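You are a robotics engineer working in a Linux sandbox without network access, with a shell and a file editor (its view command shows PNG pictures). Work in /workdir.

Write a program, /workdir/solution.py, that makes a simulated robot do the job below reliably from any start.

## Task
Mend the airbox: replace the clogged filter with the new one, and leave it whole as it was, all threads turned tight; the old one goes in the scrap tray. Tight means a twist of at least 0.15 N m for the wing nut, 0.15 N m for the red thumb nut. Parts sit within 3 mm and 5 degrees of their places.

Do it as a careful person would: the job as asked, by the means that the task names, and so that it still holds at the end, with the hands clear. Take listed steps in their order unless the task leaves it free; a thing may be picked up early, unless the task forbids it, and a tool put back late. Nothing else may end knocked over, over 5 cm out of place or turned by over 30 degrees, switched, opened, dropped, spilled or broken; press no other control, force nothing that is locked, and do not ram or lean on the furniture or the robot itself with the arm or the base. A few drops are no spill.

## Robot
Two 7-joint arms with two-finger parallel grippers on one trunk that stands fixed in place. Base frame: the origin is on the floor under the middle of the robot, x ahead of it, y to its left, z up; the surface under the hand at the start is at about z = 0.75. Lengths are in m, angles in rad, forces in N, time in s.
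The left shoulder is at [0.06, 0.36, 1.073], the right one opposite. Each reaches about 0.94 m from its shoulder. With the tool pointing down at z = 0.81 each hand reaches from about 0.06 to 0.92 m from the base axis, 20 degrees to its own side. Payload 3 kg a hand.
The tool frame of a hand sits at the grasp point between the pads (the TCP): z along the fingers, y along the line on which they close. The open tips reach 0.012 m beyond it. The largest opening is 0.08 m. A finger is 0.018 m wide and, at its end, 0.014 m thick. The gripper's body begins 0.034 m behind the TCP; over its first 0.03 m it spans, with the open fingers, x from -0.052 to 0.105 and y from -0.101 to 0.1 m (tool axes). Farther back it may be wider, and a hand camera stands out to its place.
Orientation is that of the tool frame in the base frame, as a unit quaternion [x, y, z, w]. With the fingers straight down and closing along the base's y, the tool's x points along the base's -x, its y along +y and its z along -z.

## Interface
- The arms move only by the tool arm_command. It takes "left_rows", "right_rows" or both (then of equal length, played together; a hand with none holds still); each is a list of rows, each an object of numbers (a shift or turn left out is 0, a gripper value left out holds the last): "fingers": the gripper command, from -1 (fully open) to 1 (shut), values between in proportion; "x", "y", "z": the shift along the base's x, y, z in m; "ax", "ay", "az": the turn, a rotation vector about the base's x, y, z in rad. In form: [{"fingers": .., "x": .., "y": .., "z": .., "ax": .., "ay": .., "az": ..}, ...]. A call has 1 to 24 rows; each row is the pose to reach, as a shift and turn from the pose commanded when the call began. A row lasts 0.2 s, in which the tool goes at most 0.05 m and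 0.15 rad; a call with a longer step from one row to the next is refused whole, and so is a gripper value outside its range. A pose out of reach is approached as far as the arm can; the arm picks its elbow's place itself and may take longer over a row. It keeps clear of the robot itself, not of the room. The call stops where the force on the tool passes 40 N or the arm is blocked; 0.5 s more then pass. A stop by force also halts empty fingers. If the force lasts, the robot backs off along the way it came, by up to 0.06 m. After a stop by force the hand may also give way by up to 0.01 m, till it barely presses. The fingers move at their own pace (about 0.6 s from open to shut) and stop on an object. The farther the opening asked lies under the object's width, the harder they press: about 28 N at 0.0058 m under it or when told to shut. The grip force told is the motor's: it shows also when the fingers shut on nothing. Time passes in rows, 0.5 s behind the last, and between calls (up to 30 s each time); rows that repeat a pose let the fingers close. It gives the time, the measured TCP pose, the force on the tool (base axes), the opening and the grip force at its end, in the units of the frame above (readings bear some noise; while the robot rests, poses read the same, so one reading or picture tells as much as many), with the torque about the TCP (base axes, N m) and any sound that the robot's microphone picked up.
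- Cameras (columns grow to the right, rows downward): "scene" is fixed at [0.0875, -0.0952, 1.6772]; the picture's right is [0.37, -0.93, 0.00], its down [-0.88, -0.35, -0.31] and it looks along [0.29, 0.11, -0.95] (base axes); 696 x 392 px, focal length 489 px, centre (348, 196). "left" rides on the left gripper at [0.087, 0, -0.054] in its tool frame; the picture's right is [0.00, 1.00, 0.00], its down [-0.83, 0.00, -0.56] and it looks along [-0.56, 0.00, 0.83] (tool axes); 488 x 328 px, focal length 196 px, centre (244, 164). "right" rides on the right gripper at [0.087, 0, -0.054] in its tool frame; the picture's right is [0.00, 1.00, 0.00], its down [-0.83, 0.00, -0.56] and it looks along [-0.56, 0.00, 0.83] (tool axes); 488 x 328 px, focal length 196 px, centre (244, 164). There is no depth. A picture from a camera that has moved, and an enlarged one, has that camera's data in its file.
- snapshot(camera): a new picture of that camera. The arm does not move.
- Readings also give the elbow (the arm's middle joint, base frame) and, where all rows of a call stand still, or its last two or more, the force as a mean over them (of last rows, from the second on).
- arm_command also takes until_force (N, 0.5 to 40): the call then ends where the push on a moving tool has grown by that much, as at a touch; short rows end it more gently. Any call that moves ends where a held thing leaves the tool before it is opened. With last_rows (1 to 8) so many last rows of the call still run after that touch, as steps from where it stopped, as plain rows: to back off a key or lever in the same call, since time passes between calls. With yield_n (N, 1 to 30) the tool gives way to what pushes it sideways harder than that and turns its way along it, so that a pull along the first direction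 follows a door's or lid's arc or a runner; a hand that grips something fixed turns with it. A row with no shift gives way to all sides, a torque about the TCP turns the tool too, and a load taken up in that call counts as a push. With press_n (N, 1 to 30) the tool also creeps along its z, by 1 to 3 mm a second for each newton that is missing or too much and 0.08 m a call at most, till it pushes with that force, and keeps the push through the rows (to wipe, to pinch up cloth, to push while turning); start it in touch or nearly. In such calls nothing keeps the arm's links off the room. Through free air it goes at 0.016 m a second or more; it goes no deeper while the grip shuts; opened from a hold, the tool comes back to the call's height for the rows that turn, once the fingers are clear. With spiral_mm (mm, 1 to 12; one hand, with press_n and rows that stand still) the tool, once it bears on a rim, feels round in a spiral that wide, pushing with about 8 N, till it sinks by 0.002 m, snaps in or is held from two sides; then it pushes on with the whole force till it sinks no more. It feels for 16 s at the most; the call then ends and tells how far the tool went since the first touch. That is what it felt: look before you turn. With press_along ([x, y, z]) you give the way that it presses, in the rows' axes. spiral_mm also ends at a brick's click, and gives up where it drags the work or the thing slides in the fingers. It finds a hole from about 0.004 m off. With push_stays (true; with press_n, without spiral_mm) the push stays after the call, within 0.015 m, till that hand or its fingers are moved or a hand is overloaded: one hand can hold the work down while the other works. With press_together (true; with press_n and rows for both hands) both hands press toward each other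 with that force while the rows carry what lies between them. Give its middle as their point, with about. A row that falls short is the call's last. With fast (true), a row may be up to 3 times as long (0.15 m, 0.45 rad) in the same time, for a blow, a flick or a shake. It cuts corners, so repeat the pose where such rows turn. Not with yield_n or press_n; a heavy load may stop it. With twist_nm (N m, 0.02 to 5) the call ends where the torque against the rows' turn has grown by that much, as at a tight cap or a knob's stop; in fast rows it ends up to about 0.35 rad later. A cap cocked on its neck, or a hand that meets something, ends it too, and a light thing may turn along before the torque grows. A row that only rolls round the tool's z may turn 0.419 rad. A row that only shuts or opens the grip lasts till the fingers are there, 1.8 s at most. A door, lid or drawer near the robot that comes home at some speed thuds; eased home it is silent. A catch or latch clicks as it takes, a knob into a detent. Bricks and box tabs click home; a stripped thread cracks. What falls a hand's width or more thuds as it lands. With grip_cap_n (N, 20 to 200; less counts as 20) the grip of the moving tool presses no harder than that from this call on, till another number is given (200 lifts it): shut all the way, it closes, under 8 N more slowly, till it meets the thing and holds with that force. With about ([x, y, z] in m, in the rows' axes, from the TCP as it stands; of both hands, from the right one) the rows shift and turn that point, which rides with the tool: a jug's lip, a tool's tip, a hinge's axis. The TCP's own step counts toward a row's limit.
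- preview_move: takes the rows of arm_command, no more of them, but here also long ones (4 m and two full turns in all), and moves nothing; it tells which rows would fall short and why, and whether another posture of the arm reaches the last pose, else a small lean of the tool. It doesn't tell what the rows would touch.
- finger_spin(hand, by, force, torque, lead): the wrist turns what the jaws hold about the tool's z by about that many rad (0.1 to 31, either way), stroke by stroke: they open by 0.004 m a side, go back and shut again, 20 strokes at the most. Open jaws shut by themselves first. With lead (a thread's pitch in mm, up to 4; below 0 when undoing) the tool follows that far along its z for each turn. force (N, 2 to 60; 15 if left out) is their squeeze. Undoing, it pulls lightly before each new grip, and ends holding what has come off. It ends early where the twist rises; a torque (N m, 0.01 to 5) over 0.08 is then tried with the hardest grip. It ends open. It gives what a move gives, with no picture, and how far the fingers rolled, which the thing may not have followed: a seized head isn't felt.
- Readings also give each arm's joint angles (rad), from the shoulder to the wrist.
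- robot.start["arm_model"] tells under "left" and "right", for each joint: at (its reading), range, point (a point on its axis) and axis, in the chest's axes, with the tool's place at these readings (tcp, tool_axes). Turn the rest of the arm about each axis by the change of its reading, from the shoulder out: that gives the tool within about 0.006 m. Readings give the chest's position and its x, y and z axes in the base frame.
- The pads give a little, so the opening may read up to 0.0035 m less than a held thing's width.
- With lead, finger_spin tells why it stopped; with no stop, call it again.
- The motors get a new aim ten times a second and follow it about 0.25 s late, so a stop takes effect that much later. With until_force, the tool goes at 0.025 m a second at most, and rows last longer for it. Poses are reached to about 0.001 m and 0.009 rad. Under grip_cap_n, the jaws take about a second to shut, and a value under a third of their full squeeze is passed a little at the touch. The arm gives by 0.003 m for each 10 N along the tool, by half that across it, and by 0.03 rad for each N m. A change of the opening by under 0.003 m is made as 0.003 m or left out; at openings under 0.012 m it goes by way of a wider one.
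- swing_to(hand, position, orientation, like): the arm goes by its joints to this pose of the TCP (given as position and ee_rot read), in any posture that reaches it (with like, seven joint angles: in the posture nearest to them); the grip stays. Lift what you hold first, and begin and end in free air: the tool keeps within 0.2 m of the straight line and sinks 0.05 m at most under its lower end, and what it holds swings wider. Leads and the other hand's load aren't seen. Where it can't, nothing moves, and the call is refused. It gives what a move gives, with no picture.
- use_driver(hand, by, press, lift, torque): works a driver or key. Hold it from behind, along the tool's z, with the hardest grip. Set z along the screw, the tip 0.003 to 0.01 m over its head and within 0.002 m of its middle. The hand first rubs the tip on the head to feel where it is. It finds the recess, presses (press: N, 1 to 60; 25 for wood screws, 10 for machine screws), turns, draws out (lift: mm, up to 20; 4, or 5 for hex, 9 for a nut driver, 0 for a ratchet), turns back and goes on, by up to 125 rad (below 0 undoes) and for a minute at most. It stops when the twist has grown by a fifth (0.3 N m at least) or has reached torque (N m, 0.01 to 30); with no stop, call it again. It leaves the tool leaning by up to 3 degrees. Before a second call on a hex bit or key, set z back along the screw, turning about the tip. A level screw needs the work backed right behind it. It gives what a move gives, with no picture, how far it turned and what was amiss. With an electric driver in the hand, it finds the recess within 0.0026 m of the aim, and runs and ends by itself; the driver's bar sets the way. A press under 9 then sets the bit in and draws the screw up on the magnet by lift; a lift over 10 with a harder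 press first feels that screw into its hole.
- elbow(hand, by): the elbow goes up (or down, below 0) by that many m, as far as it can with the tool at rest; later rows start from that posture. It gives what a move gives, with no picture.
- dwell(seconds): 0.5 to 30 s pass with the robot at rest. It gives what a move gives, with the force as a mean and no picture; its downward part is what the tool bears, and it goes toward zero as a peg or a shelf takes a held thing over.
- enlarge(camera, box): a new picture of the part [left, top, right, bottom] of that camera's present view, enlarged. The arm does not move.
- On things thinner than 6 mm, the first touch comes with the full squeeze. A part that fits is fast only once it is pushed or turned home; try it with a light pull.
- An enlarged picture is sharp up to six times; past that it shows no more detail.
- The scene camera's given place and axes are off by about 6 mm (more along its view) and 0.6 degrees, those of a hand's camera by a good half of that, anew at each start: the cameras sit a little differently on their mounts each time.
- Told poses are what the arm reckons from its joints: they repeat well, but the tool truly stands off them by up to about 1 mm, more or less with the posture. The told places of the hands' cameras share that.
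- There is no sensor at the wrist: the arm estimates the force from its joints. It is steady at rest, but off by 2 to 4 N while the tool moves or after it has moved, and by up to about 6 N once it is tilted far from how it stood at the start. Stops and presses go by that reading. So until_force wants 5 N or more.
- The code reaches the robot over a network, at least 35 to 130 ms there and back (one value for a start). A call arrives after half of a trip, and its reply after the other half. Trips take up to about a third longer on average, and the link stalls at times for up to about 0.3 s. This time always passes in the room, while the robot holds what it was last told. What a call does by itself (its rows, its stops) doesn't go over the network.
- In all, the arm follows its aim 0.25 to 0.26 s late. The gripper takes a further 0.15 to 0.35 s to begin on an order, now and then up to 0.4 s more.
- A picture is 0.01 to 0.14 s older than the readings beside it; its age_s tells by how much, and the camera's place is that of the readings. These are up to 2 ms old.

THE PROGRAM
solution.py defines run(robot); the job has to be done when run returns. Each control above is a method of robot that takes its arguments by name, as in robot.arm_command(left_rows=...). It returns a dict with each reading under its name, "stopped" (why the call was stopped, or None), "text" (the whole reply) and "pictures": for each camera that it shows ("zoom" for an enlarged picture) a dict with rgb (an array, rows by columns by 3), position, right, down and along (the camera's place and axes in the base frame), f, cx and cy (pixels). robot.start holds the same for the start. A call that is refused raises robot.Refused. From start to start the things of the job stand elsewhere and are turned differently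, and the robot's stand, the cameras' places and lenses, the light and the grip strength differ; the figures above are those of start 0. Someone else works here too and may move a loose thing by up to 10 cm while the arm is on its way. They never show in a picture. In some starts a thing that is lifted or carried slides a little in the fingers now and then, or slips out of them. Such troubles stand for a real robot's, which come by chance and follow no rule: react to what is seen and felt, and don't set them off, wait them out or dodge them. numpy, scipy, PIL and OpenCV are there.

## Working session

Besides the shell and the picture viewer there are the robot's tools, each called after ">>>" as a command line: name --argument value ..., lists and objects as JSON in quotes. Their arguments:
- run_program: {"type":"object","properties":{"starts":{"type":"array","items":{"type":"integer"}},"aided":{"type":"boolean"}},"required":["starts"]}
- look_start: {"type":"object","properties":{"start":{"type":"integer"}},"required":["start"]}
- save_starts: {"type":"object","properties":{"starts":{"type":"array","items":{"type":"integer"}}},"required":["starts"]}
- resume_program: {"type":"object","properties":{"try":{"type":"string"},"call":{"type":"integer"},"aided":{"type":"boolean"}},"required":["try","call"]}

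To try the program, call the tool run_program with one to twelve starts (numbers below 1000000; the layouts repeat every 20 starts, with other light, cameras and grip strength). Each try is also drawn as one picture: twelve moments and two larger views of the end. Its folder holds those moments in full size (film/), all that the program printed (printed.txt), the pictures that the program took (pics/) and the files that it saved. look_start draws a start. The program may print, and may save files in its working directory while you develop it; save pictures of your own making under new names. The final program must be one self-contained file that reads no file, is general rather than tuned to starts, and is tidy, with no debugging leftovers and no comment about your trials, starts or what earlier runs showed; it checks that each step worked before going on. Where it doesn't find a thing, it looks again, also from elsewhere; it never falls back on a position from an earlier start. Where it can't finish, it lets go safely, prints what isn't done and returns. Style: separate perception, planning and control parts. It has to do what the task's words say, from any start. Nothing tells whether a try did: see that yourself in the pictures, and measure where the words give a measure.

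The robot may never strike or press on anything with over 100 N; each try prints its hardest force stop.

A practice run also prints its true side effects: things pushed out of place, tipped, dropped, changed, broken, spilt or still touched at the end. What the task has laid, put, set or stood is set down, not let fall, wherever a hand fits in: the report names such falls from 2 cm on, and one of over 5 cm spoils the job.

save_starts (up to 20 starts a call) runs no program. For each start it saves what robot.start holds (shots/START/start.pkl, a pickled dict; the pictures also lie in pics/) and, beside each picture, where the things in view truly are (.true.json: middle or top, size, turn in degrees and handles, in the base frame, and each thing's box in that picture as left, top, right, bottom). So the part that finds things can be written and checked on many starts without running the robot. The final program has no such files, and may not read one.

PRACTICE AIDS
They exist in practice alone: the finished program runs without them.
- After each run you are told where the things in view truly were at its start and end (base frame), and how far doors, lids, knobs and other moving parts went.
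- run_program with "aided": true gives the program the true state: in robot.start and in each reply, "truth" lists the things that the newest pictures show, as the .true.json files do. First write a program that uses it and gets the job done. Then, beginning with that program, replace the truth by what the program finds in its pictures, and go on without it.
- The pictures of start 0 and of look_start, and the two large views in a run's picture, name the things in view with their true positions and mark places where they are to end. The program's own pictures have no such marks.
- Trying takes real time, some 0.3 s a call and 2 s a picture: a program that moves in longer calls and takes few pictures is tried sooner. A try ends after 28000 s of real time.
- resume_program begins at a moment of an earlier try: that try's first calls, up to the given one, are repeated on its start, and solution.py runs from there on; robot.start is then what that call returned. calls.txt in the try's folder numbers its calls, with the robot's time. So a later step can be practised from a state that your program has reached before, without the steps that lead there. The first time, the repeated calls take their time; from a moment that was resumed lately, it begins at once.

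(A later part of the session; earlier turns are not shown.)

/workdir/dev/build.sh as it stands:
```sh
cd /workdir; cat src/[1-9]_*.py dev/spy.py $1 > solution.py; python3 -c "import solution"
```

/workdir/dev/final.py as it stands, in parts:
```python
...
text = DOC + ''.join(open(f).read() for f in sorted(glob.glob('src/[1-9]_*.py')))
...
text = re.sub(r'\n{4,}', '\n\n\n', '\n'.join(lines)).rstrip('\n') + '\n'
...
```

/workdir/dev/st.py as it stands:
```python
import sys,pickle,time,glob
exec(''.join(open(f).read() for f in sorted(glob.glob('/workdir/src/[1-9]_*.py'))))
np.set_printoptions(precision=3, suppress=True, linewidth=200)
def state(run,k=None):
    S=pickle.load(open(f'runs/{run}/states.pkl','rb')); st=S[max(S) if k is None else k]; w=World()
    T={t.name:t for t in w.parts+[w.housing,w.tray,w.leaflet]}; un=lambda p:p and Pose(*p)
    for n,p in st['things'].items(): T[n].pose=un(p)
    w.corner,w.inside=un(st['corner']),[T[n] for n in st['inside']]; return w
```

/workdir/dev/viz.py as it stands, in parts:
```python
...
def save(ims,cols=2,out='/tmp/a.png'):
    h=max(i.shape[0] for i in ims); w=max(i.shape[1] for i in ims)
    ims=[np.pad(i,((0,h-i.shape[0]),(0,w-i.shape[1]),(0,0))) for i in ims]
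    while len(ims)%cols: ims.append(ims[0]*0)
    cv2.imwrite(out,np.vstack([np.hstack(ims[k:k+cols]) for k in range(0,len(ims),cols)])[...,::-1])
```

```bash
cd /workdir && sed -n 400,720p src/4_planning.py
```

```text
        lines = [v for v in (y, x) if abs(v[2]) < 0.72]
    elif np.hypot(*axis[:2]) > 0.15:
        lines = [np.cross(UP, axis)]
    else:
        return part.pose.yaw + np.arange(-36, 37) * np.pi / 12
    return [np.arctan2(-v[0], v[1]) + k * np.pi for v in lines for k in range(-1, 3)]


PITCHES = {0.0, -0.2, 0.2, -0.4, 0.4, 0.6, 0.75, *LEANS, -0.8, 1.1, 1.3}


def purchase(nut, place):
    """How well the pads cover the nut's flanks (0 to 1)."""
    flank = hand_at(place).local(nut.pose.apply(np.linspace(0.004, 0.015, 6)[:, None] * UP))
    return np.clip(np.minimum(0.012 - flank[:, 2], 0.009 - np.abs(flank[:, 0])) / 0.003, 0, 1).mean()


def square_grips(world, part):
    """Hand places square to the part, and their costs.

    Best is a grip that holds the part upright under an upright hand; next best one from which it can be stood up.
    """
    options, fallen = [], part.small and part.pose.tilt > part.topples
    for yaw in grip_yaws(part):
        axis = turn(-yaw * UP) @ part.pose.R[:, 2]
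        tilt = np.arctan2(axis[0], axis[2])
        twist = abs(wrap(yaw - part.pose.yaw, 2 * np.pi if part is world.cover else np.pi)) * bool(part.model.symmetry)
        for pitch in PITCHES | {round(float(np.clip(tilt, -0.8, 1.3)), 2)}:
            lean = wrap(pitch - tilt)
            left_over = abs(lean - np.clip(lean, *LEANS))
            if abs(lean) < 0.3 if part.spread else left_over < 1e-6 or part.small:
                cost = 0.3 * abs(lean) + left_over + 0.5 * (left_over > part.topples) + 0.1 * (twist > 0.1) + 0.02 * twist
                for deeper in (0, 0.003, 0.006, 0.009) if fallen else [0]:
                    place = grip_place(part, part.pose.apply((part.grip_z - deeper) * UP), yaw, pitch)
                    options.append((place, cost + (25 * deeper + 2 * max(0.6 - purchase(part, place), 0) if fallen else 0)))
    return options


def any_grips(world, part):
    """Hand places that take a nut anyhow, even by a pinch with the tips, to fetch it into the open; and their costs."""
    return [(grip_place(part, hand_pose(part.middle, yaw, pitch).apply((aside, 0, -short)), yaw, pitch),
             0.1 * abs(pitch) + 15 * (abs(aside) + short))
            for yaw, pitch, aside, short in product(np.arange(-15, 31) * np.pi / 18, PITCHES,
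                                                    (0, -0.005, 0.005), (0, 0.004, 0.008))
            if part.small]


def clear_grips(world, part, kind, obstacles):
    """Those grips of that kind that the hand has room for, as (cost, place, clearance)."""
    if not (options := kind(world, part)):
        return []
    places, costs = (np.array(column) for column in zip(*options))
    gaps = least_clearance(world, obstacles, hand_balls(part.ready),
                           [raised(places, 0.002), backed(places, 0.025), backed(places, HOVER)])
    if part.small:  # nothing else may come between the fingers
        gaps[clearance(world, obstacles, hand_balls(0.012), raised(places, 0.002)) < 0] = -1
    costs += (0.002 * np.abs(places[:, 3]) - np.minimum(gaps, 0.03) + 30 * np.maximum(0.006 - gaps, 0)
              + 2 * cramp(world, places))
    return [grip for grip in zip(costs, places, gaps) if grip[2] > 0.001]


def plan_grips(world, part, failed=(), without=None):
    """The hand's places for taking the part, with their clearances, best first; as if the thing named were not there."""
    if part in world.inside:
        bearing = np.arctan2(*(part.pose.p[:2] - SHOULDER)[::-1])
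        yaw = bearing + wrap(part.pose.yaw - bearing, np.pi) if part.flat_sided else world.housing.pose.yaw
        return [(grip_place(part, part.pose.apply(part.grip_z * UP), yaw, 0.0), 0.0)]
    obstacles = [(thing, pose) for thing, pose in world.obstacles(but=part) if thing is not without]
    grips = []
    for rank, kind in enumerate((square_grips, any_grips)):
        grips += [(cost + 3 * rank + 2 * sum(np.abs(place - other)[3:].max() < 0.15 for other in failed), place, gap)
                  for cost, place, gap in clear_grips(world, part, kind, obstacles)]
        if len(grips) > len(failed) + 1:
            break
    return [(place, gap) for _, place, gap in sorted(grips, key=lambda grip: grip[0])]


def can_get_at(world, part):
    """Has the hand a grip on the part, and a way to it?"""
    return part in world.inside or any(
        route(world, world.obstacles(), hand_balls(part.ready), free_air(world), backed(grip, HOVER))
        for grip, _ in plan_grips(world, part)[:GRIPS_TRIED])


def plan_rim_grip(world, plate):
    """How to take the plate that stands on its boss: by its rim, which only just goes between the jaws.

    Only a hand that leans back can then swing it past the upright; any other fetches it into the open.
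    Gives the place from which the hand slides in level, and the grip; or None.
    """
    yaws = np.arange(-9, 19) * np.pi / 9
    ahead = np.c_[np.cos(yaws), np.sin(yaws), np.zeros((len(yaws), 3))]
    for pitch, short in ((LEANS[0], 0.012), (0.0, 0.008), (0.0, -0.008), (0.5, -0.012), (LEANS[1], -0.012)):
        grips = np.array([(*plate.pose.p + 0.002 * UP, yaw, pitch) for yaw in yaws]) - short * ahead
        starts = grips - np.copysign(0.024, short) * ahead
        gaps = least_clearance(world, world.obstacles(but=plate), hand_balls(FULL_OPENING),
                               [grips, starts, backed(starts, HOVER)])
        best = np.argmax(np.minimum(gaps, 0.012) - 0.002 * np.abs(yaws) - 0.2 * cramp(world, grips) - (gaps < 0.001))
        if gaps[best] > 0.001:
            return starts[best], grips[best]
    return None


def in_the_way(world, part):
    """The loose part whose removal would give the hand most room at this one, or None."""
    room = {other: max((gap for _, gap in plan_grips(world, part, without=other)), default=0) for other in world.parts
            if other is not part and other not in world.inside and can_get_at(world, other)}
    return max((other for other in room if room[other] > 0), key=room.get, default=None)


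def lies_aside(world, part, avoid):
    """Does the part lie on the bare bench, outside the circles (point, radius) to avoid? Only a nut need not lie flat."""
    return ((part.small or part.pose.tilt < 0.05) and abs(part.model.lowest(part.pose) - BENCH) < 0.003
            and not world.over_box(part.middle) and np.abs(world.tray.pose.local(part.middle)).max() > 0.06
            and all(np.linalg.norm((part.middle - point)[:2]) > radius - 0.02 for point, radius in avoid))


def setting_place(part, hold, point, yaw, leans=LEANS):
    """The hand's place that sets the held part on the point, as upright as that range of the hand's pitch allows."""
    pitch = np.clip(upright_pitch(hold), *leans)
    pitch *= abs(pitch) > 0.025
    pose = hand_pose((0, 0, 0), yaw, pitch) * hold
    return np.r_[point[:2] - pose.p[:2], point[2] + max(-part.model.lowest(pose), tip_depth(pitch)), yaw, pitch]


def setting_leans(part, hold):
    """The ranges of the hand's pitch to try for setting the held part down, each of which gives another pitch."""
    upright = upright_pitch(hold)
    if not part.small and abs(upright) > 2:
        return [(OVERTURNING, OVERTURNING) if 0 < upright < OVERTURNING + part.topples else (0, 0)]
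    on_side = upright - np.copysign(ON_SIDE, upright)
    ranges = [np.multiply(LEANS, share) for share in (0, 0.5, 0.75, 1)]
    ranges += [(on_side, on_side)] * bool(part.small and abs(upright) > 1 and LEANS[0] < on_side < LEANS[1])
    return list({round(np.clip(upright, *leans), 1): leans for leans in ranges}.values())


def later_cost(world, part, attitude, obstacles, places):
    """What it costs later on to let the part go at each of the places; its attitude has the hand's yaw taken out.

    What stands wants room for an upright hand, and what falls over for one that leans far enough to stand it up.
    """
    tilt, heading = attitude.tilt, np.arctan2(attitude.R[1, 2], attitude.R[0, 2])
    if tilt < part.topples:
        wanted = [(wrap(attitude.yaw, np.pi) * bool(part.model.symmetry) + k * np.pi, 0, 0) for k in (-1, 0, 1)]
    elif part.small:
        wanted = [(heading + k * np.pi, share * LEANS[1 - k % 2], 1 - share) for k in range(-2, 3) for share in (1, 0.6)]
    else:
        wanted = [(0, LEANS[0], 0)]
    costs, swerve = np.ones(len(places)), np.array([0, 0, 0, 0.1, 0])
    for turned, pitch, cost in wanted:
        grips = places * (1, 1, 0, 1, 0) + (0, 0, BENCH + part.grip_z + 0.006, turned, pitch)
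        gaps = least_clearance(world, obstacles, hand_balls(part.ready), [grips - swerve, grips + swerve, backed(grips, HOVER)])
        costs = np.minimum(costs, cost + np.interp(gaps, (0, 0.002, 0.012), (1, 0.3, 0)) + cramp(world, grips))
    falling = np.interp(tilt / part.topples, (0, 1, 1.3), (0, 0.5, 1.5)) + 2 * max(tilt - 2, 0)
    return costs + falling - 0.4 * (abs(tilt - ON_SIDE) < 0.03)


def parking_places(world, part, hold, leans):
    """Hand places that would set the part on the bench, in or near the working hand's easy reach.

    Also gives the part's gaps to the bench's edges, and its attitude with the hand's yaw taken out.
    """
    height, _, pitch = setting_place(part, hold, np.zeros(3), 0.0, leans)[2:]
    attitude = hand_pose((0, 0, 0), 0, pitch) * hold
    places = np.array([(x, y, height, yaw) for x in np.arange(0.035, 0.38, 0.015) for y in np.arange(-0.9, -0.03, 0.015)
                       for yaw in np.arange(-3, 6, 0.5 if part is world.cover else 1) * np.pi / 6 * MIRROR[world.side][3]])
    c, s = np.abs(np.cos(places[:, 3] + attitude.yaw)), np.abs(np.sin(places[:, 3] + attitude.yaw))
    half_x, half_y = np.abs(part.model.hull[:, :2]).max(0)
    edge_gap = np.minimum(places[:, 0] - np.minimum(c * half_x + s * half_y, part.model.radius),
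                          -places[:, 1] - np.minimum(s * half_x + c * half_y, part.model.radius))
    places = np.c_[world.corner.apply(places[:, :3]), places[:, 3] + world.corner.yaw, np.full(len(places), pitch)]
    keep = (edge_gap > -0.005) & (strain(places) < 0.045) & within_reach(world, places)
    return places[keep], edge_gap[keep], attitude


def free_places(world, part, hold, obstacles, avoid, leans=LEANS):
    """Those of the parking places that are clear of the obstacles and of the circles to avoid, as (cost, place); best first."""
    places, edge_gap, attitude = parking_places(world, part, hold, leans)
    spots = np.c_[places[:, :2], np.full(len(places), BENCH + 0.002)]
    room = np.min([thing.distance(spots, pose) for thing, pose in obstacles], axis=0)
    keep = room > np.abs(part.model.hull[:, :2]).max(0).min() + 0.006
    keep &= np.abs(world.tray.pose.local(spots)).max(1) > 0.06
    for point, radius in avoid:
        keep &= np.linalg.norm(places[:, :2] - point[:2], axis=1) > radius
    places, edge_gap = places[keep], edge_gap[keep]
    gap = least_clearance(world, obstacles, hand_balls(part.ready, part, hold),
                          [raised(places, height) for height in (0.002, 0.055, 0.11)])
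    places, edge_gap, gap = (column[gap > 0.006] for column in (places, edge_gap, gap))
    way = places[:, :2] - SHOULDER
    bar_gap = cKDTree(world.crash_bar()[:, :2]).query(places[:, :2])[0]
    wanted_edge_gap = 0.02 if part is world.cover else 0.11 - part.model.radius
    cost = (0.4 * np.linalg.norm(places[:, :2] - world.housing.pose.p[:2], axis=1) + 400 * np.maximum(0.035 - gap, 0) ** 2
            + 40 * np.maximum(wanted_edge_gap - edge_gap, 0) ** 2 + 10 * np.maximum(0.2 - bar_gap, 0) ** 2
            + 0.015 * np.abs(wrap(places[:, 3] + attitude.yaw * (part is world.cover))) + 2 * cramp(world, places)
            + 0.2 * np.abs(places[:, 4] * np.cos(places[:, 3] - np.arctan2(way[:, 1], way[:, 0])))
            + np.interp(strain(places), (0, 0.005, 0.045), (0, 0.3, 0.7)))
    if abs(upright_pitch(hold)) > 0.05 or not fit_for_stud(part, hold):
        cost += later_cost(world, part, attitude, obstacles, places)
    return [(cost[k], places[k]) for k in np.argsort(cost)]


def first_with_way(world, part, hold, obstacles, options):
    """The first of the options (cost, place, ...) to whose place the laden hand has a way, or None."""
    balls = hand_balls(part.ready, part, hold)
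    return next((option for option in options[:20]
                 if route(world, obstacles, balls, free_air(world), raised(option[1], HOVER))), None)


def plan_parking(world, avoid):
    """A free spot on the bench for the held part that leaves room for larger parts still to come.

    It keeps out of the circles (point, radius) to avoid. What cannot be stood up is laid so that the next grip does it.
    Gives the point, and the hand's yaw and range of pitch there; or None.
    """
    part, hold, obstacles, options = world.held, world.hold, world.obstacles(), []
    for later in (world.cover, world.plate) * (world.new_filter not in world.inside):
        if later in world.inside and later.model.radius > part.model.radius:
            places = free_places(world, later, later.usual_hold(), obstacles, avoid)[::6]
            if best := first_with_way(world, later, later.usual_hold(), obstacles, places):
                obstacles.append((later, Pose.level(*best[1][:2], BENCH, best[1][3])))
    for leans in setting_leans(part, hold):
        options += [(*option, leans) for option in free_places(world, part, hold, obstacles, avoid, leans)]
    best = first_with_way(world, part, hold, obstacles, sorted(options, key=lambda option: option[0])[::6])
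    return best and (np.r_[hand_at(best[1]).apply(hold.p)[:2], BENCH], best[1][3], best[2])


def plan_pinch(world, plate):
    """The grip on the top of the plate, which stands on edge, and the plate's hold once the pads have squared it; or None."""
    axis = plate.pose.R[:, 2]
    front = np.r_[axis[:2], 0] / np.hypot(*axis[:2])
    top = plate.pose.apply(0.0013 * UP) + plate.model.radius * np.cross(axis, np.cross(UP, front))
    hollow = Thing("hollow housing", world.housing.model, world.housing.model.solids + world.housing.bulk[1:])
    obstacles = [(hollow if thing is world.housing else thing, pose) for thing, pose in world.obstacles(but=plate)]
    yaws = sorted(np.arctan2(-front[0], front[1]) + np.pi * np.arange(-1, 3), key=lambda yaw: abs(yaw - 0.6))
    for depth, aside, yaw in product((0.016, 0.012, 0.008, 0.005), (0.006, 0.009), yaws):
        grip = np.r_[top + aside * front + (0.012 - depth) * UP, yaw, 0]
        stages = [(ROUND_WALL, grip), (0.004, grip), (ROUND_WALL, raised(grip, HOVER))]
        if all(clearance(world, obstacles, hand_balls(opening), place[None])[0] > 0 for opening, place in stages):
            hanging = Pose(top + aside * front - plate.model.radius * UP, np.c_[-UP, np.cross(UP, front), front])
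            return grip, hand_at(grip).inverse() * hanging
    return None


def plan_laying(world):
    """Where the pinched plate is stood on the bench, and where the open hand then goes to lay it on its back; or None."""
    plate, hold, obstacles, options = world.held, world.hold, world.obstacles(), []
    for cost, place in free_places(world, plate, plate.usual_hold(), obstacles, ())[::4][:100]:
        hanging = hand_at(place) * hold
        front = hanging.R[:, 2]
        start = raised(place, BENCH - plate.model.lowest(hanging)) + np.r_[plate.model.radius * front, 0, 0]
        end = np.r_[place[:2] - 0.055 * front[:2], BENCH + 0.04, place[3:]]
        if clearance(world, obstacles, hand_balls(ROUND_WALL), along([start, end, raised(end, HOVER)])).min() > 0.01:
            options.append((cost, start, end))
    best = first_with_way(world, plate, hold, obstacles, options)
    return best and best[1:]


def plan_pouring(world):
    """How to empty the housing: held by a long wall, it is tipped over a free patch of the bench.

    The hand ends pointing across the arm, the only way in which it can lean that far.
    Gives the grip, the hand's places from there to the end of the tipping, and the point under the lower rim; or None.
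    """
    housing, obstacles, options = world.housing, world.obstacles(but=world.housing), []
    hand = np.array([ball for ball in hand_balls(ROUND_WALL) if ball[2] > -WRIST - 0.06])  # the forearm bends off there
    shell = np.vstack([np.linspace(solid.hull[:4], solid.hull[4:], 4).reshape(-1, 3) for solid in housing.bulk[:3]])
    x, y, across = np.array(list(product(np.arange(0.08, 0.36, 0.03), np.arange(-0.8, -0.08, 0.03), (1.15, 1.45, 1.75)))).T
    points = world.corner.apply(np.c_[x, y, np.full(len(x), 0.002)])
    yaws = np.arctan2(*(points[:, :2] - SHOULDER).T[::-1]) + across
    room = np.min([thing.distance(points, pose) for thing, pose in world.obstacles()]
                  + [x - 0.06, -y - 0.06, cKDTree(world.crash_bar()[:, :2]).query(points[:, :2])[0] - 0.12], axis=0)
    points, yaws, room = points[room > 0.02], yaws[room > 0.02], room[room > 0.02]
    for side, lift in product((-1, 1), (0.1, 0.125, 0.15, 0.175)):
        grip = np.r_[housing.pose.apply((side * 0.068, 0, RIM - 0.006)), housing.pose.yaw + np.pi / 2, POURING[0]]
        hold = hand_at(grip).inverse() * housing.pose
        laden = np.vstack([hand, np.c_[hold.apply(shell), np.zeros(len(shell))]])
        tipped = np.c_[points, yaws, np.full(len(yaws), POURING[1])]
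        tipped[:, :3] -= hand_axes(tipped) @ hold.apply((0, -0.105, RIM))
        tipped[:, 2] = grip[2] + lift
        cost = lift + 0.1 * np.linalg.norm(points - housing.pose.p, axis=1) - np.minimum(room, 0.12) + 2 * cramp(world, tipped)
        clear = least_clearance(world, obstacles, laden, [tipped + (0, 0, 0, 0, back) for back in (0, 1, 2)]) > 0.01
        for k in [k for k in np.argsort(cost) if clear[k]][:30]:
            way = [raised(grip, lift), np.r_[tipped[k, :4], POURING[0]], tipped[k]]
            gaps = np.r_[clearance(world, obstacles, hand, grip[None]), clearance(world, obstacles, laden, along(way))]
            if gaps.min() > 0.005:
                options.append((cost[k], grip, way, points[k]))
                break
    return min(options, key=lambda option: option[0])[1:] if options else None


def plan_lookouts(world, thing, point, heights, axis):
    """Clear hand places from which the camera looks down on the point, and at a face with that axis; well apart, best first."""
    slants = np.array([0.2, 0.5, 0.85])
    if load := world.held:  # the camera has to look past it
        slants = np.unique(np.minimum(slants, (CAMERA[0] - load.model.hull[:, 0].max()) / (load.grip_z - CAMERA[2]) - 0.2))
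    stands = np.array(list(product(np.arange(-3, 7) * np.pi / 6, heights, slants)))
    yaw, height, slant = stands.T
    beyond = CAMERA[0] - slant * (height - CAMERA[2])
    places = np.c_[point + np.c_[beyond * np.cos(yaw), beyond * np.sin(yaw), height], yaw, 0 * yaw]
    gaps = clearance(world, world.obstacles(), hand_balls(0.05), places)
    eyes = places[:, :3] + hand_axes(places) @ CAMERA
    hidden = np.array([np.linalg.norm(world.first_hit(eye, point, thing)[0] - point) for eye in eyes])
    facing = (eyes - point) @ axis / np.linalg.norm(eyes - point, axis=1)
    cost = (height / 2 + 0.06 * np.abs(slant - 0.5) + 0.01 * np.abs(yaw) - 2 * np.minimum(gaps, 0.03)
            + 3 * hidden + 2 * cramp(world, places) + 0.5 * np.maximum(0.55 - facing, 0))
    chosen = []
    for k in np.argsort(cost):
        if gaps[k] > 0.012 and all(np.linalg.norm((eyes[k] - eyes[j])[:2]) > 0.7 * heights[0] for j in chosen):
            chosen.append(k)
    return list(places[chosen])


def plan_search(world, thing):
    """The points at which to seek a lost thing, and in how many views: its last place, then all over the bench."""
    last = np.r_[thing.pose.p[:2], BENCH + 0.02]
    middles = world.corner.apply([(x, y, 0.02) for x in (0.08, 0.28) for y in (-0.08, -0.3, -0.52, -0.74)])
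    return [(last, 3)] + [(middle, 1 if thing.model.tint else 3)
                          for middle in sorted(middles, key=lambda m: np.linalg.norm(m - last))]
```

```bash
cd /workdir && cat src/5_control.py
```

```text
# ----------------------------------------------------------------------------
# Control
# ----------------------------------------------------------------------------

ROLL_ROW = 0.405
WRIST_MIDDLE = -0.785
GIVE = 0.0003  # metres that the arm gives for each newton along the tool
ROLL_GIVE = 0.03  # radians that it gives for each newton metre


class Failure(Exception):
    """The job cannot go on."""


class Blocked(Failure):
    """There is no way to where the hand should go."""

    def __str__(self):
        return "no safe way for the hand"


class Lost(Failure):
    """A thing is nowhere to be seen, or lies down in the housing, which is deeper than the fingers are long."""

    def __init__(self, thing, how):
        super().__init__(f"the {thing.name} {how}")
        self.thing = thing


class Slipped(Exception):
    """The held part has left the fingers."""


def steps(start, end, most):
    """Even steps from start (left out) to end."""
    return np.linspace(start, end, int(np.ceil(abs(end - start) / most)) + 1)[1:].tolist()


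def finger_command(opening):
    return float(np.clip(1 - 2 * opening / FULL_OPENING, -1, 1))


class Arm:
    """One arm, with its last readings and the pose that it is commanded to (aim, aim_yaw)."""

    def __init__(self, robot, side):
        self.robot, self.side = robot, side
        self.read(robot.start)
        self.aim, self.aim_yaw = self.pose, self.yaw

    def read(self, reply):
        def value(name):
            return np.array(reply[f"{self.side}_{name}"], float)

        self.pose = Pose(value("position"), Rotation.from_quat(value("ee_rot")).as_matrix())
        self.push, self.twist = value("contact_force")[2], value("moment")[2]
        self.opening, self.squeeze = float(value("grip_width")), float(value("grip_force"))
        self.stopped = reply.get("stopped")
        self.joints = q = value("joint angles")
        rough = (q[0] + q[2] - q[4] - q[6]) * (1 if self.side == "right" else -1)
        self.yaw = rough + wrap(self.pose.yaw - rough)
        self.middle_yaw = self.yaw + q[6] - WRIST_MIDDLE

    @property
    def place(self):
        """The aim as (x, y, z, yaw, pitch)."""
        pitch = pitch_of(self.aim)
        return np.r_[self.aim.p, self.aim_yaw, pitch * (abs(pitch) > 0.02)]

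    def command(self, rows, goal, goal_yaw, **options):
        """Play the rows. True if they ran to their end."""
        self.read(self.robot.arm_command(**{f"{self.side}_rows": rows}, **options))
        self.aim, self.aim_yaw = goal, goal_yaw
        short = np.linalg.norm(self.pose.p - goal.p) > 0.012 or abs(self.yaw - goal_yaw) > 0.1
        if self.stopped or short:
            self.aim, self.aim_yaw = self.pose, self.yaw
        return not (self.stopped or short)

    def wait(self, seconds):
        self.read(self.robot.dwell(seconds=seconds))

    def trust_readings(self):
        """In free air the hand stands at its aim: drop an aim that has strayed from the readings."""
        if np.abs(self.pose.p - self.aim.p).max() > 0.0013:
            self.aim, self.aim_yaw = self.pose, self.yaw

    def move(self, goal, step=0.035, **options):
        """Go straight to the place, in rows of at most step metres. True if nothing stopped the hand."""
        start, goal = self.place, np.asarray(goal, float)
        count = int(np.ceil(max(np.linalg.norm((goal - start)[:3]) / step, np.abs(goal - start)[3:].sum() / 0.135, 1)))
        places = np.linspace(start, goal, count + 1)[1:]
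        for first in range(0, count, 20):
            rows = []
            for place in places[first:first + 20]:
                pose = hand_at(place)
                values = np.r_[pose.p - self.aim.p, turn_vector(pose.R @ self.aim.R.T)]
                rows.append(dict(zip(("x", "y", "z", "ax", "ay", "az"), values.tolist())))
            if not self.command(rows, pose, place[3], **options):
                return False
        return True

    def settle_on(self, goal, **options):
        """Like move, but it makes up for how far the hand now stands beside its aim."""
        return self.move(goal + np.r_[np.clip(self.aim.p - self.pose.p, -0.0015, 0.0015), 0, 0], **options)

    def rise(self, height, step=0.015, **options):
        return self.move(raised(self.place, height), step, **options)

    def back_off(self, distance, step=0.015):
        return self.move(backed(self.place, distance), step)

    def roll(self, yaw):
        """Turn the hand about the upright through the TCP."""
        if self.place[4]:
            return self.move(np.r_[self.place[:3], yaw, self.place[4]])
        angle = yaw - self.aim_yaw
        rows = [{"az": a} for a in steps(0, angle, ROLL_ROW)]
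        return abs(angle) < 1e-3 or self.command(rows, self.aim.moved(spin=(0, 0, angle)), yaw)

    @property
    def askew(self):
        """Has the upper arm wandered round its own axis? That costs reach."""
        return abs(self.joints[2]) > 1.0

    def keep_elbow_up(self):
        if abs(np.sin(self.joints[1]) * np.sin(self.joints[2])) > 0.12:
            with suppress(self.robot.Refused):
                self.read(self.robot.elbow(hand=self.side, by=0.3))

    def straighten(self):
        """Go back to the posture with the elbow over the line from shoulder to hand. The hand strays a little on the way."""
        place = self.place * MIRROR[self.side]
        bearing = np.arctan2(*(place[:2] - SHOULDER)[::-1])
        like = [bearing, 0, 0, self.joints[3], 0, self.joints[5], bearing - place[3]]
        try:
            self.read(self.robot.swing_to(hand=self.side, position=self.aim.p.tolist(), like=np.array(like).tolist(),
                                          orientation=Rotation.from_matrix(self.aim.R).as_quat().tolist()))
        except self.robot.Refused:
            return
        self.aim, self.aim_yaw = self.pose, self.yaw

    def grip(self, opening):
        self.command([{"fingers": finger_command(opening)}], self.aim, self.aim_yaw)

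    def regrip(self, opening, position, yaw, sweep=0.0, lean=0.0):
        """In one call: go to the position, open, roll to the yaw, shut, and roll by the sweep, leaning with that force."""
        shift = dict(zip("xyz", (position - self.aim.p).tolist()))
        back, sink = yaw - self.aim_yaw, lean * GIVE
        rows = [shift, {**shift, "fingers": finger_command(opening)}]
        rows += [{**shift, "az": a} for a in steps(0, back, ROLL_ROW)]
        rows += [{**shift, "az": back, "fingers": 1}]
        rows += [{**shift, "z": shift["z"] - sink, "az": a} for a in steps(back, back + sweep, ROLL_ROW)]
        return self.command(rows, Pose(position - sink * UP, turn((0, 0, back + sweep)) @ self.aim.R), yaw + sweep)

    def twist_through(self, angles, lean=None):
        """Roll through the angles, while the hand leans on the work with that force or keeps its height."""
        sink = 0.0 if lean is None else self.aim.p[2] - self.pose.p[2] + lean * GIVE
        return self.command([{"az": a, "z": -sink} for a in angles], self.aim.moved(-sink * UP, (0, 0, angles[-1])),
                            self.aim_yaw + angles[-1])

    def ease_off(self):
        """Stop leaning on the work."""
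        self.twist_through([0.0], 0)

    def felt_twist(self):
        """The torque against a clockwise roll, but for an offset: from its reading and from how far the wrist lags."""
        return (self.twist + 2 * (self.yaw - self.aim_yaw) / ROLL_GIVE) / 3

    def feel_in(self, width):
        """Feel round with what the hand holds, which bears on a rim, in a spiral of that width, until it sinks in."""
        self.command([{}, {}], self.aim, self.aim_yaw, press_n=8, spiral_mm=1000 * width)
        self.aim, self.aim_yaw = self.pose, self.yaw


class Pilot:
    """Moves the working hand clear of all that is known, and watches over what it holds."""

    def __init__(self, arm, world):
        self.arm, self.world, self.knocks = arm, world, 0
        self.widths = None  # the openings between which the fingers stand while they hold the part

    def grips(self):
        return self.widths[0] < self.arm.opening < self.widths[1]

    def seize(self, part, widths):
        """Close the fingers on the part. True if they come to stand between those openings; else they open again."""
        arm, before, self.widths = self.arm, self.arm.opening, widths
        arm.grip(part.width + 0.009 if part.spread else 0.0)
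        if self.grips() and not arm.stopped:
            return True
        arm.grip(before)
        return False

    def checked(self, went):
        """Pass on how a move ended, unless the held part is gone."""
        part = self.world.held
        if part and not (self.grips() and (part.spread or self.arm.squeeze > 10)):
            self.arm.wait(1.5)
            if not self.grips():
                print(f"The {part.name} has slipped out of the fingers.")
                raise Slipped
        return went

    def follow(self, way):
        """Go from place to place, in short legs between which the elbow is kept up."""
        arm = self.arm
        for corner in way:
            if np.linalg.norm(corner[:3] - arm.aim.p) < 0.01 and abs(corner[3] - arm.aim_yaw) > 0.5 and not arm.place[4]:
                if not self.checked(arm.roll(corner[3])):
                    return False
            start = arm.place
            leg = 0.08 if max(abs(start[4]), abs(corner[4])) > 0.15 else 0.36
            length = max(np.linalg.norm((corner - start)[:3]), np.abs(corner - start)[3:].sum() / 4.5)
            for share in steps(0, 1, leg / length) if length > 0.0005 else ():
                if not self.checked(arm.move(start + share * (corner - start), step=0.03)):
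                    return False
                arm.keep_elbow_up()
                arm.trust_readings()
        return True

    def try_travel(self, goal):
        """Go to the place over or round all that is known. False if there is no way."""
        arm, world, goal = self.arm, self.world, np.array(goal, float)
        if (np.abs(goal - arm.place) < (0.012, 0.012, 0.012, 0.1, 0.1)).all() and self.follow([goal]):
            return True
        for margin in (0.015, 0.03, 0.05):
            balls = hand_balls(arm.opening, world.held, world.hold)
            way = route(world, world.obstacles(), balls, arm.place, goal, margin)
            if way is None:
                return False
            by_feel = min(depth_among_things(balls, goal), way[-2][2] - goal[2])
            if self.follow(way[:-1] + [raised(goal, by_feel)]) and (by_feel < 0.001 or self.feel_down_to(goal)):
                return True
            if "limit" in (arm.stopped or ""):
                self.recoil()
        return False

    def feel_down_to(self, goal):
        """Sink gently to the place. A touch on the way shows that something stands there."""
        arm = self.arm
        if self.checked(arm.move(goal, 0.005, until_force=10)):
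            arm.trust_readings()
            return True
        if "force" in (arm.stopped or ""):
            self.checked(arm.rise(0.03))
            raise Blocked
        return False

    def recoil(self):
        """Rise from something that the hand has run into; give up if that happens again and again."""
        self.knocks += 1
        self.checked(self.arm.rise(0.05, until_force=15))
        if self.knocks > 3:
            raise Failure("the hand keeps running into something that it has not seen")

    def start_afresh(self):
        """Go up into free air and straighten the arm there."""
        for escape in ((0, 0, 0.04), (0.04, 0, 0.02), None):
            if self.try_travel(free_air(self.world)) or not escape:
                break
            self.checked(self.arm.move(self.arm.place + (*escape, 0, 0), 0.015, until_force=15))
        if self.arm.pose.p[2] > BENCH + 0.2:
            self.arm.straighten()
            note("straightened", self.arm.joints)

    def travel_to_any(self, goals):
        """Go to the first of the places to which there is a way. Gives its number."""
        for afresh in (False, True):
            if afresh:
                self.start_afresh()
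            for k, goal in enumerate(goals):
                if self.try_travel(goal):
                    return k
        raise Blocked

    def travel(self, goal):
        self.travel_to_any([goal])
```

```bash
cd /workdir && ls runs/075_start181/pics | head -20; ls shots | wc -l; python3 - <<'E'
import glob, numpy as np
from PIL import Image
rows=[]
for d in sorted(glob.glob('runs/0[4-7]*_start*')):
    fs=sorted(glob.glob(d+'/pics/*_right.png'))
    if len(fs)<8: continue
    im=np.array(Image.open(fs[4]).convert('RGB'))
    rows.append((float((im.min(2)>=245).mean()), float(np.median(im)), d))
seen=set(); out=[]
for r in sorted(rows,reverse=True):
    s=r[2].split('start')[1]
    if s in seen: continue
    seen.add(s); out.append(r)
print(len(out))
for r in out[:12]: print(r)
print(np.percentile([r[1] for r in out],[0,5,50,95,99,100]))
E
```

```text
000_left.json
000_left.png
000_right.json
000_right.png
000_scene.json
000_scene.png
006_right.json
006_right.png
008_right.json
008_right.png
010_right.json
010_right.png
011_zoom.json
011_zoom.png
013_right.json
013_right.png
015_zoom.json
015_zoom.png
018_right.json
018_right.png
40
115
(0.6479283286685326, 254.0, 'runs/075_start181')
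(0.011932726909236305, 52.0, 'runs/045_start106')
(0.007990553778488604, 90.0, 'runs/050_start101')
(0.004560675729708117, 105.0, 'runs/057_start132')
(0.0027114154338264695, 110.0, 'runs/068_start115')
(0.0017493002798880449, 92.0, 'runs/052_start104')
(0.0016181027588964415, 85.0, 'runs/060_start130')
(0.0010308376649340264, 117.0, 'runs/075_start131')
(0.0007746901239504199, 116.0, 'runs/062_start148')
(0.0003686025589764094, 110.0, 'runs/062_start140')
(0.0002998800479808077, 91.0, 'runs/076_start187')
(0.00023115753698520593, 88.0, 'runs/071_start182')
[ 52.    71.7   85.   106.9  116.86 254.  ]
```

```bash
cd /workdir && python3 - <<'E'
import glob, numpy as np
from PIL import Image, ImageDraw
fs=['runs/075_start181/pics/000_right.png','runs/075_start181/pics/000_left.png']
for s in (1,41,61,101,141,161):
    g=sorted(glob.glob(f'runs/*_start{s}/pics/000_right.png'))
    if g: fs.append(g[-1])
fs+=['runs/075_start181/pics/'+f for f in ('006_right.png','010_right.png','011_zoom.png','013_right.png')]
S=Image.new('RGB',(366*4,246*3))
for k,f in enumerate(fs[:12]):
    im=Image.open(f).convert('RGB').resize((366,246)); ImageDraw.Draw(im).text((3,3),f[5:],fill=(255,0,255)); S.paste(im,(366*(k%4),246*(k//4)))
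S.save('/tmp/a.png')
E
```

```text
(no output)
```

View /tmp/a.png

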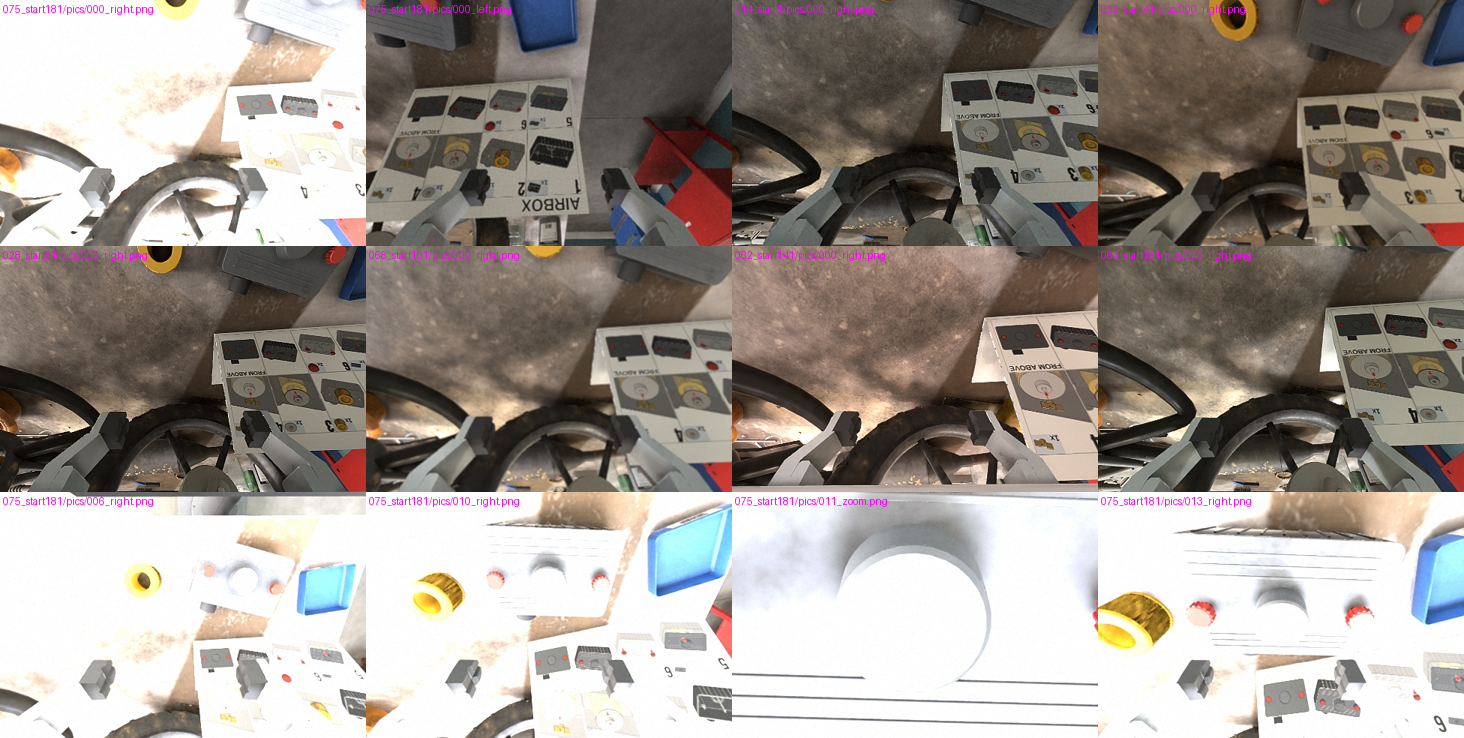

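```bash
cd /workdir && for r in 023 035 040 041 042 064 065 069 076; do n=$(ls -d runs/${r}_start* | wc -l); echo "run $r ($n): $(grep -H 'slipped out' runs/${r}_start*/printed.txt | sed 's/runs\/[0-9]*_start//; s/\/printed.txt:The//; s/ has slipped.*//' | tr '\n' ';')"; done; cat dev/flip.py; cat dev/drop.py; cat dev/h182.py; cat dev/res2.py
```

```text
run 023 (12): 
run 035 (12): 
run 040 (12): 
run 041 (12): 
run 042 (12): 15093 right thumb nut;16014 cover;8046 wing nut;
run 064 (12): 161 left thumb nut;163 end plate;
run 065 (12): 169 right thumb nut;
run 069 (12): 178 end plate;182 end plate;
run 076 (12): 184 end plate;187 right thumb nut;
# kinematic benchmark of turning an inverted plate: python3 dev/flip.py seed n
import sys; sys.path.insert(0,'/workdir/dev')
from st import *
from collections import Counter
rng=np.random.default_rng(int(sys.argv[1])); res=Counter(); t0=time.time()
runs=sorted(glob.glob('runs/040_start*'))+[d for d in sorted(glob.glob('runs/035_start*')) if int(d[14:])>=92]
for it in range(int(sys.argv[2])):
    d=runs[rng.integers(len(runs))][5:]; w=state(d,int(rng.choice([5,8]))); n=w.plate
    if n in w.inside: w.inside.remove(n)
    n.pose=None
    while True:
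        p=w.housing.pose.apply((rng.uniform(-.14,.2),rng.uniform(-.3,.3),0.014)); x,y,_=w.corner.local(p)
        if x>0.02 and y<-0.02 and min(t.distance(p,q) for t,q in w.obstacles())>0.042: break
    n.pose=Pose(np.r_[p[:2],BENCH+.015],turn((0,np.pi,0))); out='stuck'; tr=[]
    for move in range(1,4):
        g=plan_rim_grip(w,n)
        if not g: out='nogrip'+str(move); break
        w.take(n,hand_at(g[1]).inverse()*n.pose); s=plan_parking(w,())
        if s is None: out='noroom'+str(move); break
        q=hand_at(setting_place(n,w.hold,*s))*w.hold; w.held=None
        if q.tilt<1.35: out=move; break
        n.pose=Pose(np.r_[q.apply(n.model.middle)[:2],BENCH+.015],turn((0,np.pi,0))); tr.append((g[1].round(2).tolist(),np.round(s[0][:2],2).tolist(),round(s[1],2),s[2]))
    res[out]+=1
    if isinstance(out,str): print(d,out,w.housing.pose.local(p).round(2),w.leaflet.pose.local(p).round(2),tr)
print(res,'%.0f s'%(time.time()-t0))

# ---- dev only: open the fingers now and then while carrying
DROP = dict(p=0.3, most=4, n=0, left=None, rng=None, only=None)
_take = World.take
def _take2(self, part, hold):
    if DROP['rng'] is None: DROP['rng'] = np.random.default_rng(int(abs(self.housing.pose.p[0]) * 1e6))
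    rng = DROP['rng']; p = DROP['p'] * (0.3 if JOB.handler.in_doubt else 1) * (not part.spread) * (1.5 if part is self.wing_nut else 1)
    if DROP['only'] and DROP['only'] not in part.name: p = 0
    DROP['left'] = None
    if DROP['n'] < DROP['most'] and rng.random() < p: DROP['left'] = int(rng.integers(2, 16) if rng.random() < 0.7 else rng.integers(16, 30))
    _take(self, part, hold)
World.take = _take2
_command = Arm.command
def _command2(self, rows, goal, goal_yaw, **o):
    w = JOB.world
    if w.held and DROP['left'] is not None and not o and 'fingers' not in rows[0]:
        if DROP['left'] < len(rows):
            k, DROP['left'] = DROP['left'], None; DROP['n'] += 1; f = finger_command(self.opening + 0.005)
            rows = [dict(r, fingers=f) if i >= k - 2 else r for i, r in enumerate(rows + [rows[-1]] * 2)][:min(k + 2, 24)]
            SPY.log('INJECT', w.held.name, (self.aim.p + [rows[k].get(a, 0) for a in 'xyz']).round(3).tolist(), 'over box' * w.over_box(self.aim.p + [rows[k].get(a, 0) for a in 'xyz']))
            _command(self, rows, goal, goal_yaw); self.aim, self.aim_yaw = self.pose, self.yaw; self.grip(0.0); return False
        DROP['left'] -= len(rows)
    return _command(self, rows, goal, goal_yaw, **o)
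Arm.command = _command2

# python3 dev/h182.py [body.py]: resume 069_start182 at call 371 (inverted plate); state from truth
import pickle,os,sys
body=open(sys.argv[1]).read() if len(sys.argv)>1 else '''
    steps_ = [('hunt', lambda: h.eyes.hunt(w.plate))] + job.steps()[8:9]
    job.steps = lambda: steps_
    job.run()
'''
open('/tmp/res.py','w').write('''
O = pickle.loads(%r)
def _run(robot):
    job = Job(robot); w, h = job.world, job.handler; arm = h.arm; un = lambda p: Pose(*p)
    arm.aim, arm.aim_yaw = arm.pose, arm.yaw; start = arm.place
    job.camera.error, w.corner, w.leaflet.pose, w.tray.pose, w.housing.pose = (un(O[k]) for k in ('error', 'corner', 'leaflet', 'tray', 'housing'))
    arm.move((0.42, -0.2, 1.1, 0, 0.3)); SPY.snapshot(camera='right'); T = list(SPY.truth)
    SPY.log([(t['name'], t.get('centre'), t.get('yaw'), t.get('tilt')) for t in T])
    def at(key, k=0): return [t for t in T if key in t['name'] and 'centre' in t][k]
    def lv(t, z=BENCH): return Pose.level(*t['centre'][:2], z, np.radians(t['yaw'] + 90))
    hp = lv(at('filter housing')) * Pose((-0.014, 0, 0)); w.housing.pose = hp
    w.cover.pose = lv(at('cover')); w.wing_nut.pose = lv(at('wing')); w.old_filter.pose = lv(at('clogged'), BENCH + 0.004)
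    nuts = sorted([t for t in T if 'thumb' in t['name']], key=lambda t: t['centre'][1])
    for n, t in zip(w.thumb_nuts, nuts): n.pose = lv(t)
    w.put_inside(w.new_filter); w.plate.pose = lv(at('plate'))
    checkpoint(8)
''' % pickle.dumps(pickle.load(open('dev/o182.pkl','rb'))) + body)
os.system('sh dev/build.sh /tmp/res.py')
# go on after logged slips: python3 dev/res2.py RUN:CALL:STEP:PART[:NSTEPS] ...
import sys,pickle,os
S={}
for a in sys.argv[1:]:
    run,call,step,part,*n=a.split(':'); t=float([l for l in open(f'runs/{run}/calls.txt') if l.split()[0]==call][0].split()[1])
    S[t]=(pickle.load(open(f'runs/{run}/states.pkl','rb'))[int(step.split('/')[0])],int(step.split('/')[-1]),part,int(n[0]) if n else 99)
open('/tmp/res.py','w').write('''
ST = pickle.loads(%r)
def _run(robot):
    job = Job(robot); st, k, name, n = ST[min(ST, key=lambda t: abs(t - robot.start['t']))]; restore(st)
    w, h = job.world, job.handler; h.arm.aim, h.arm.aim_yaw = h.arm.pose, h.arm.yaw; part = [p for p in w.parts if name in p.name][0]
    w.inside = [p for p in w.inside if p is not part]; part.pose = Pose.level(*h.arm.pose.p[:2], BENCH, part.pose.yaw)
    steps_ = [('hunt', lambda: h.eyes.hunt(part))] + [('aside', lambda: h.set_aside(part))] * (n == 0) + job.steps()[k:k + n]
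    job.steps = lambda: steps_
    job.run()
''' % pickle.dumps(S))
os.system('sh dev/build.sh /tmp/res.py')
```

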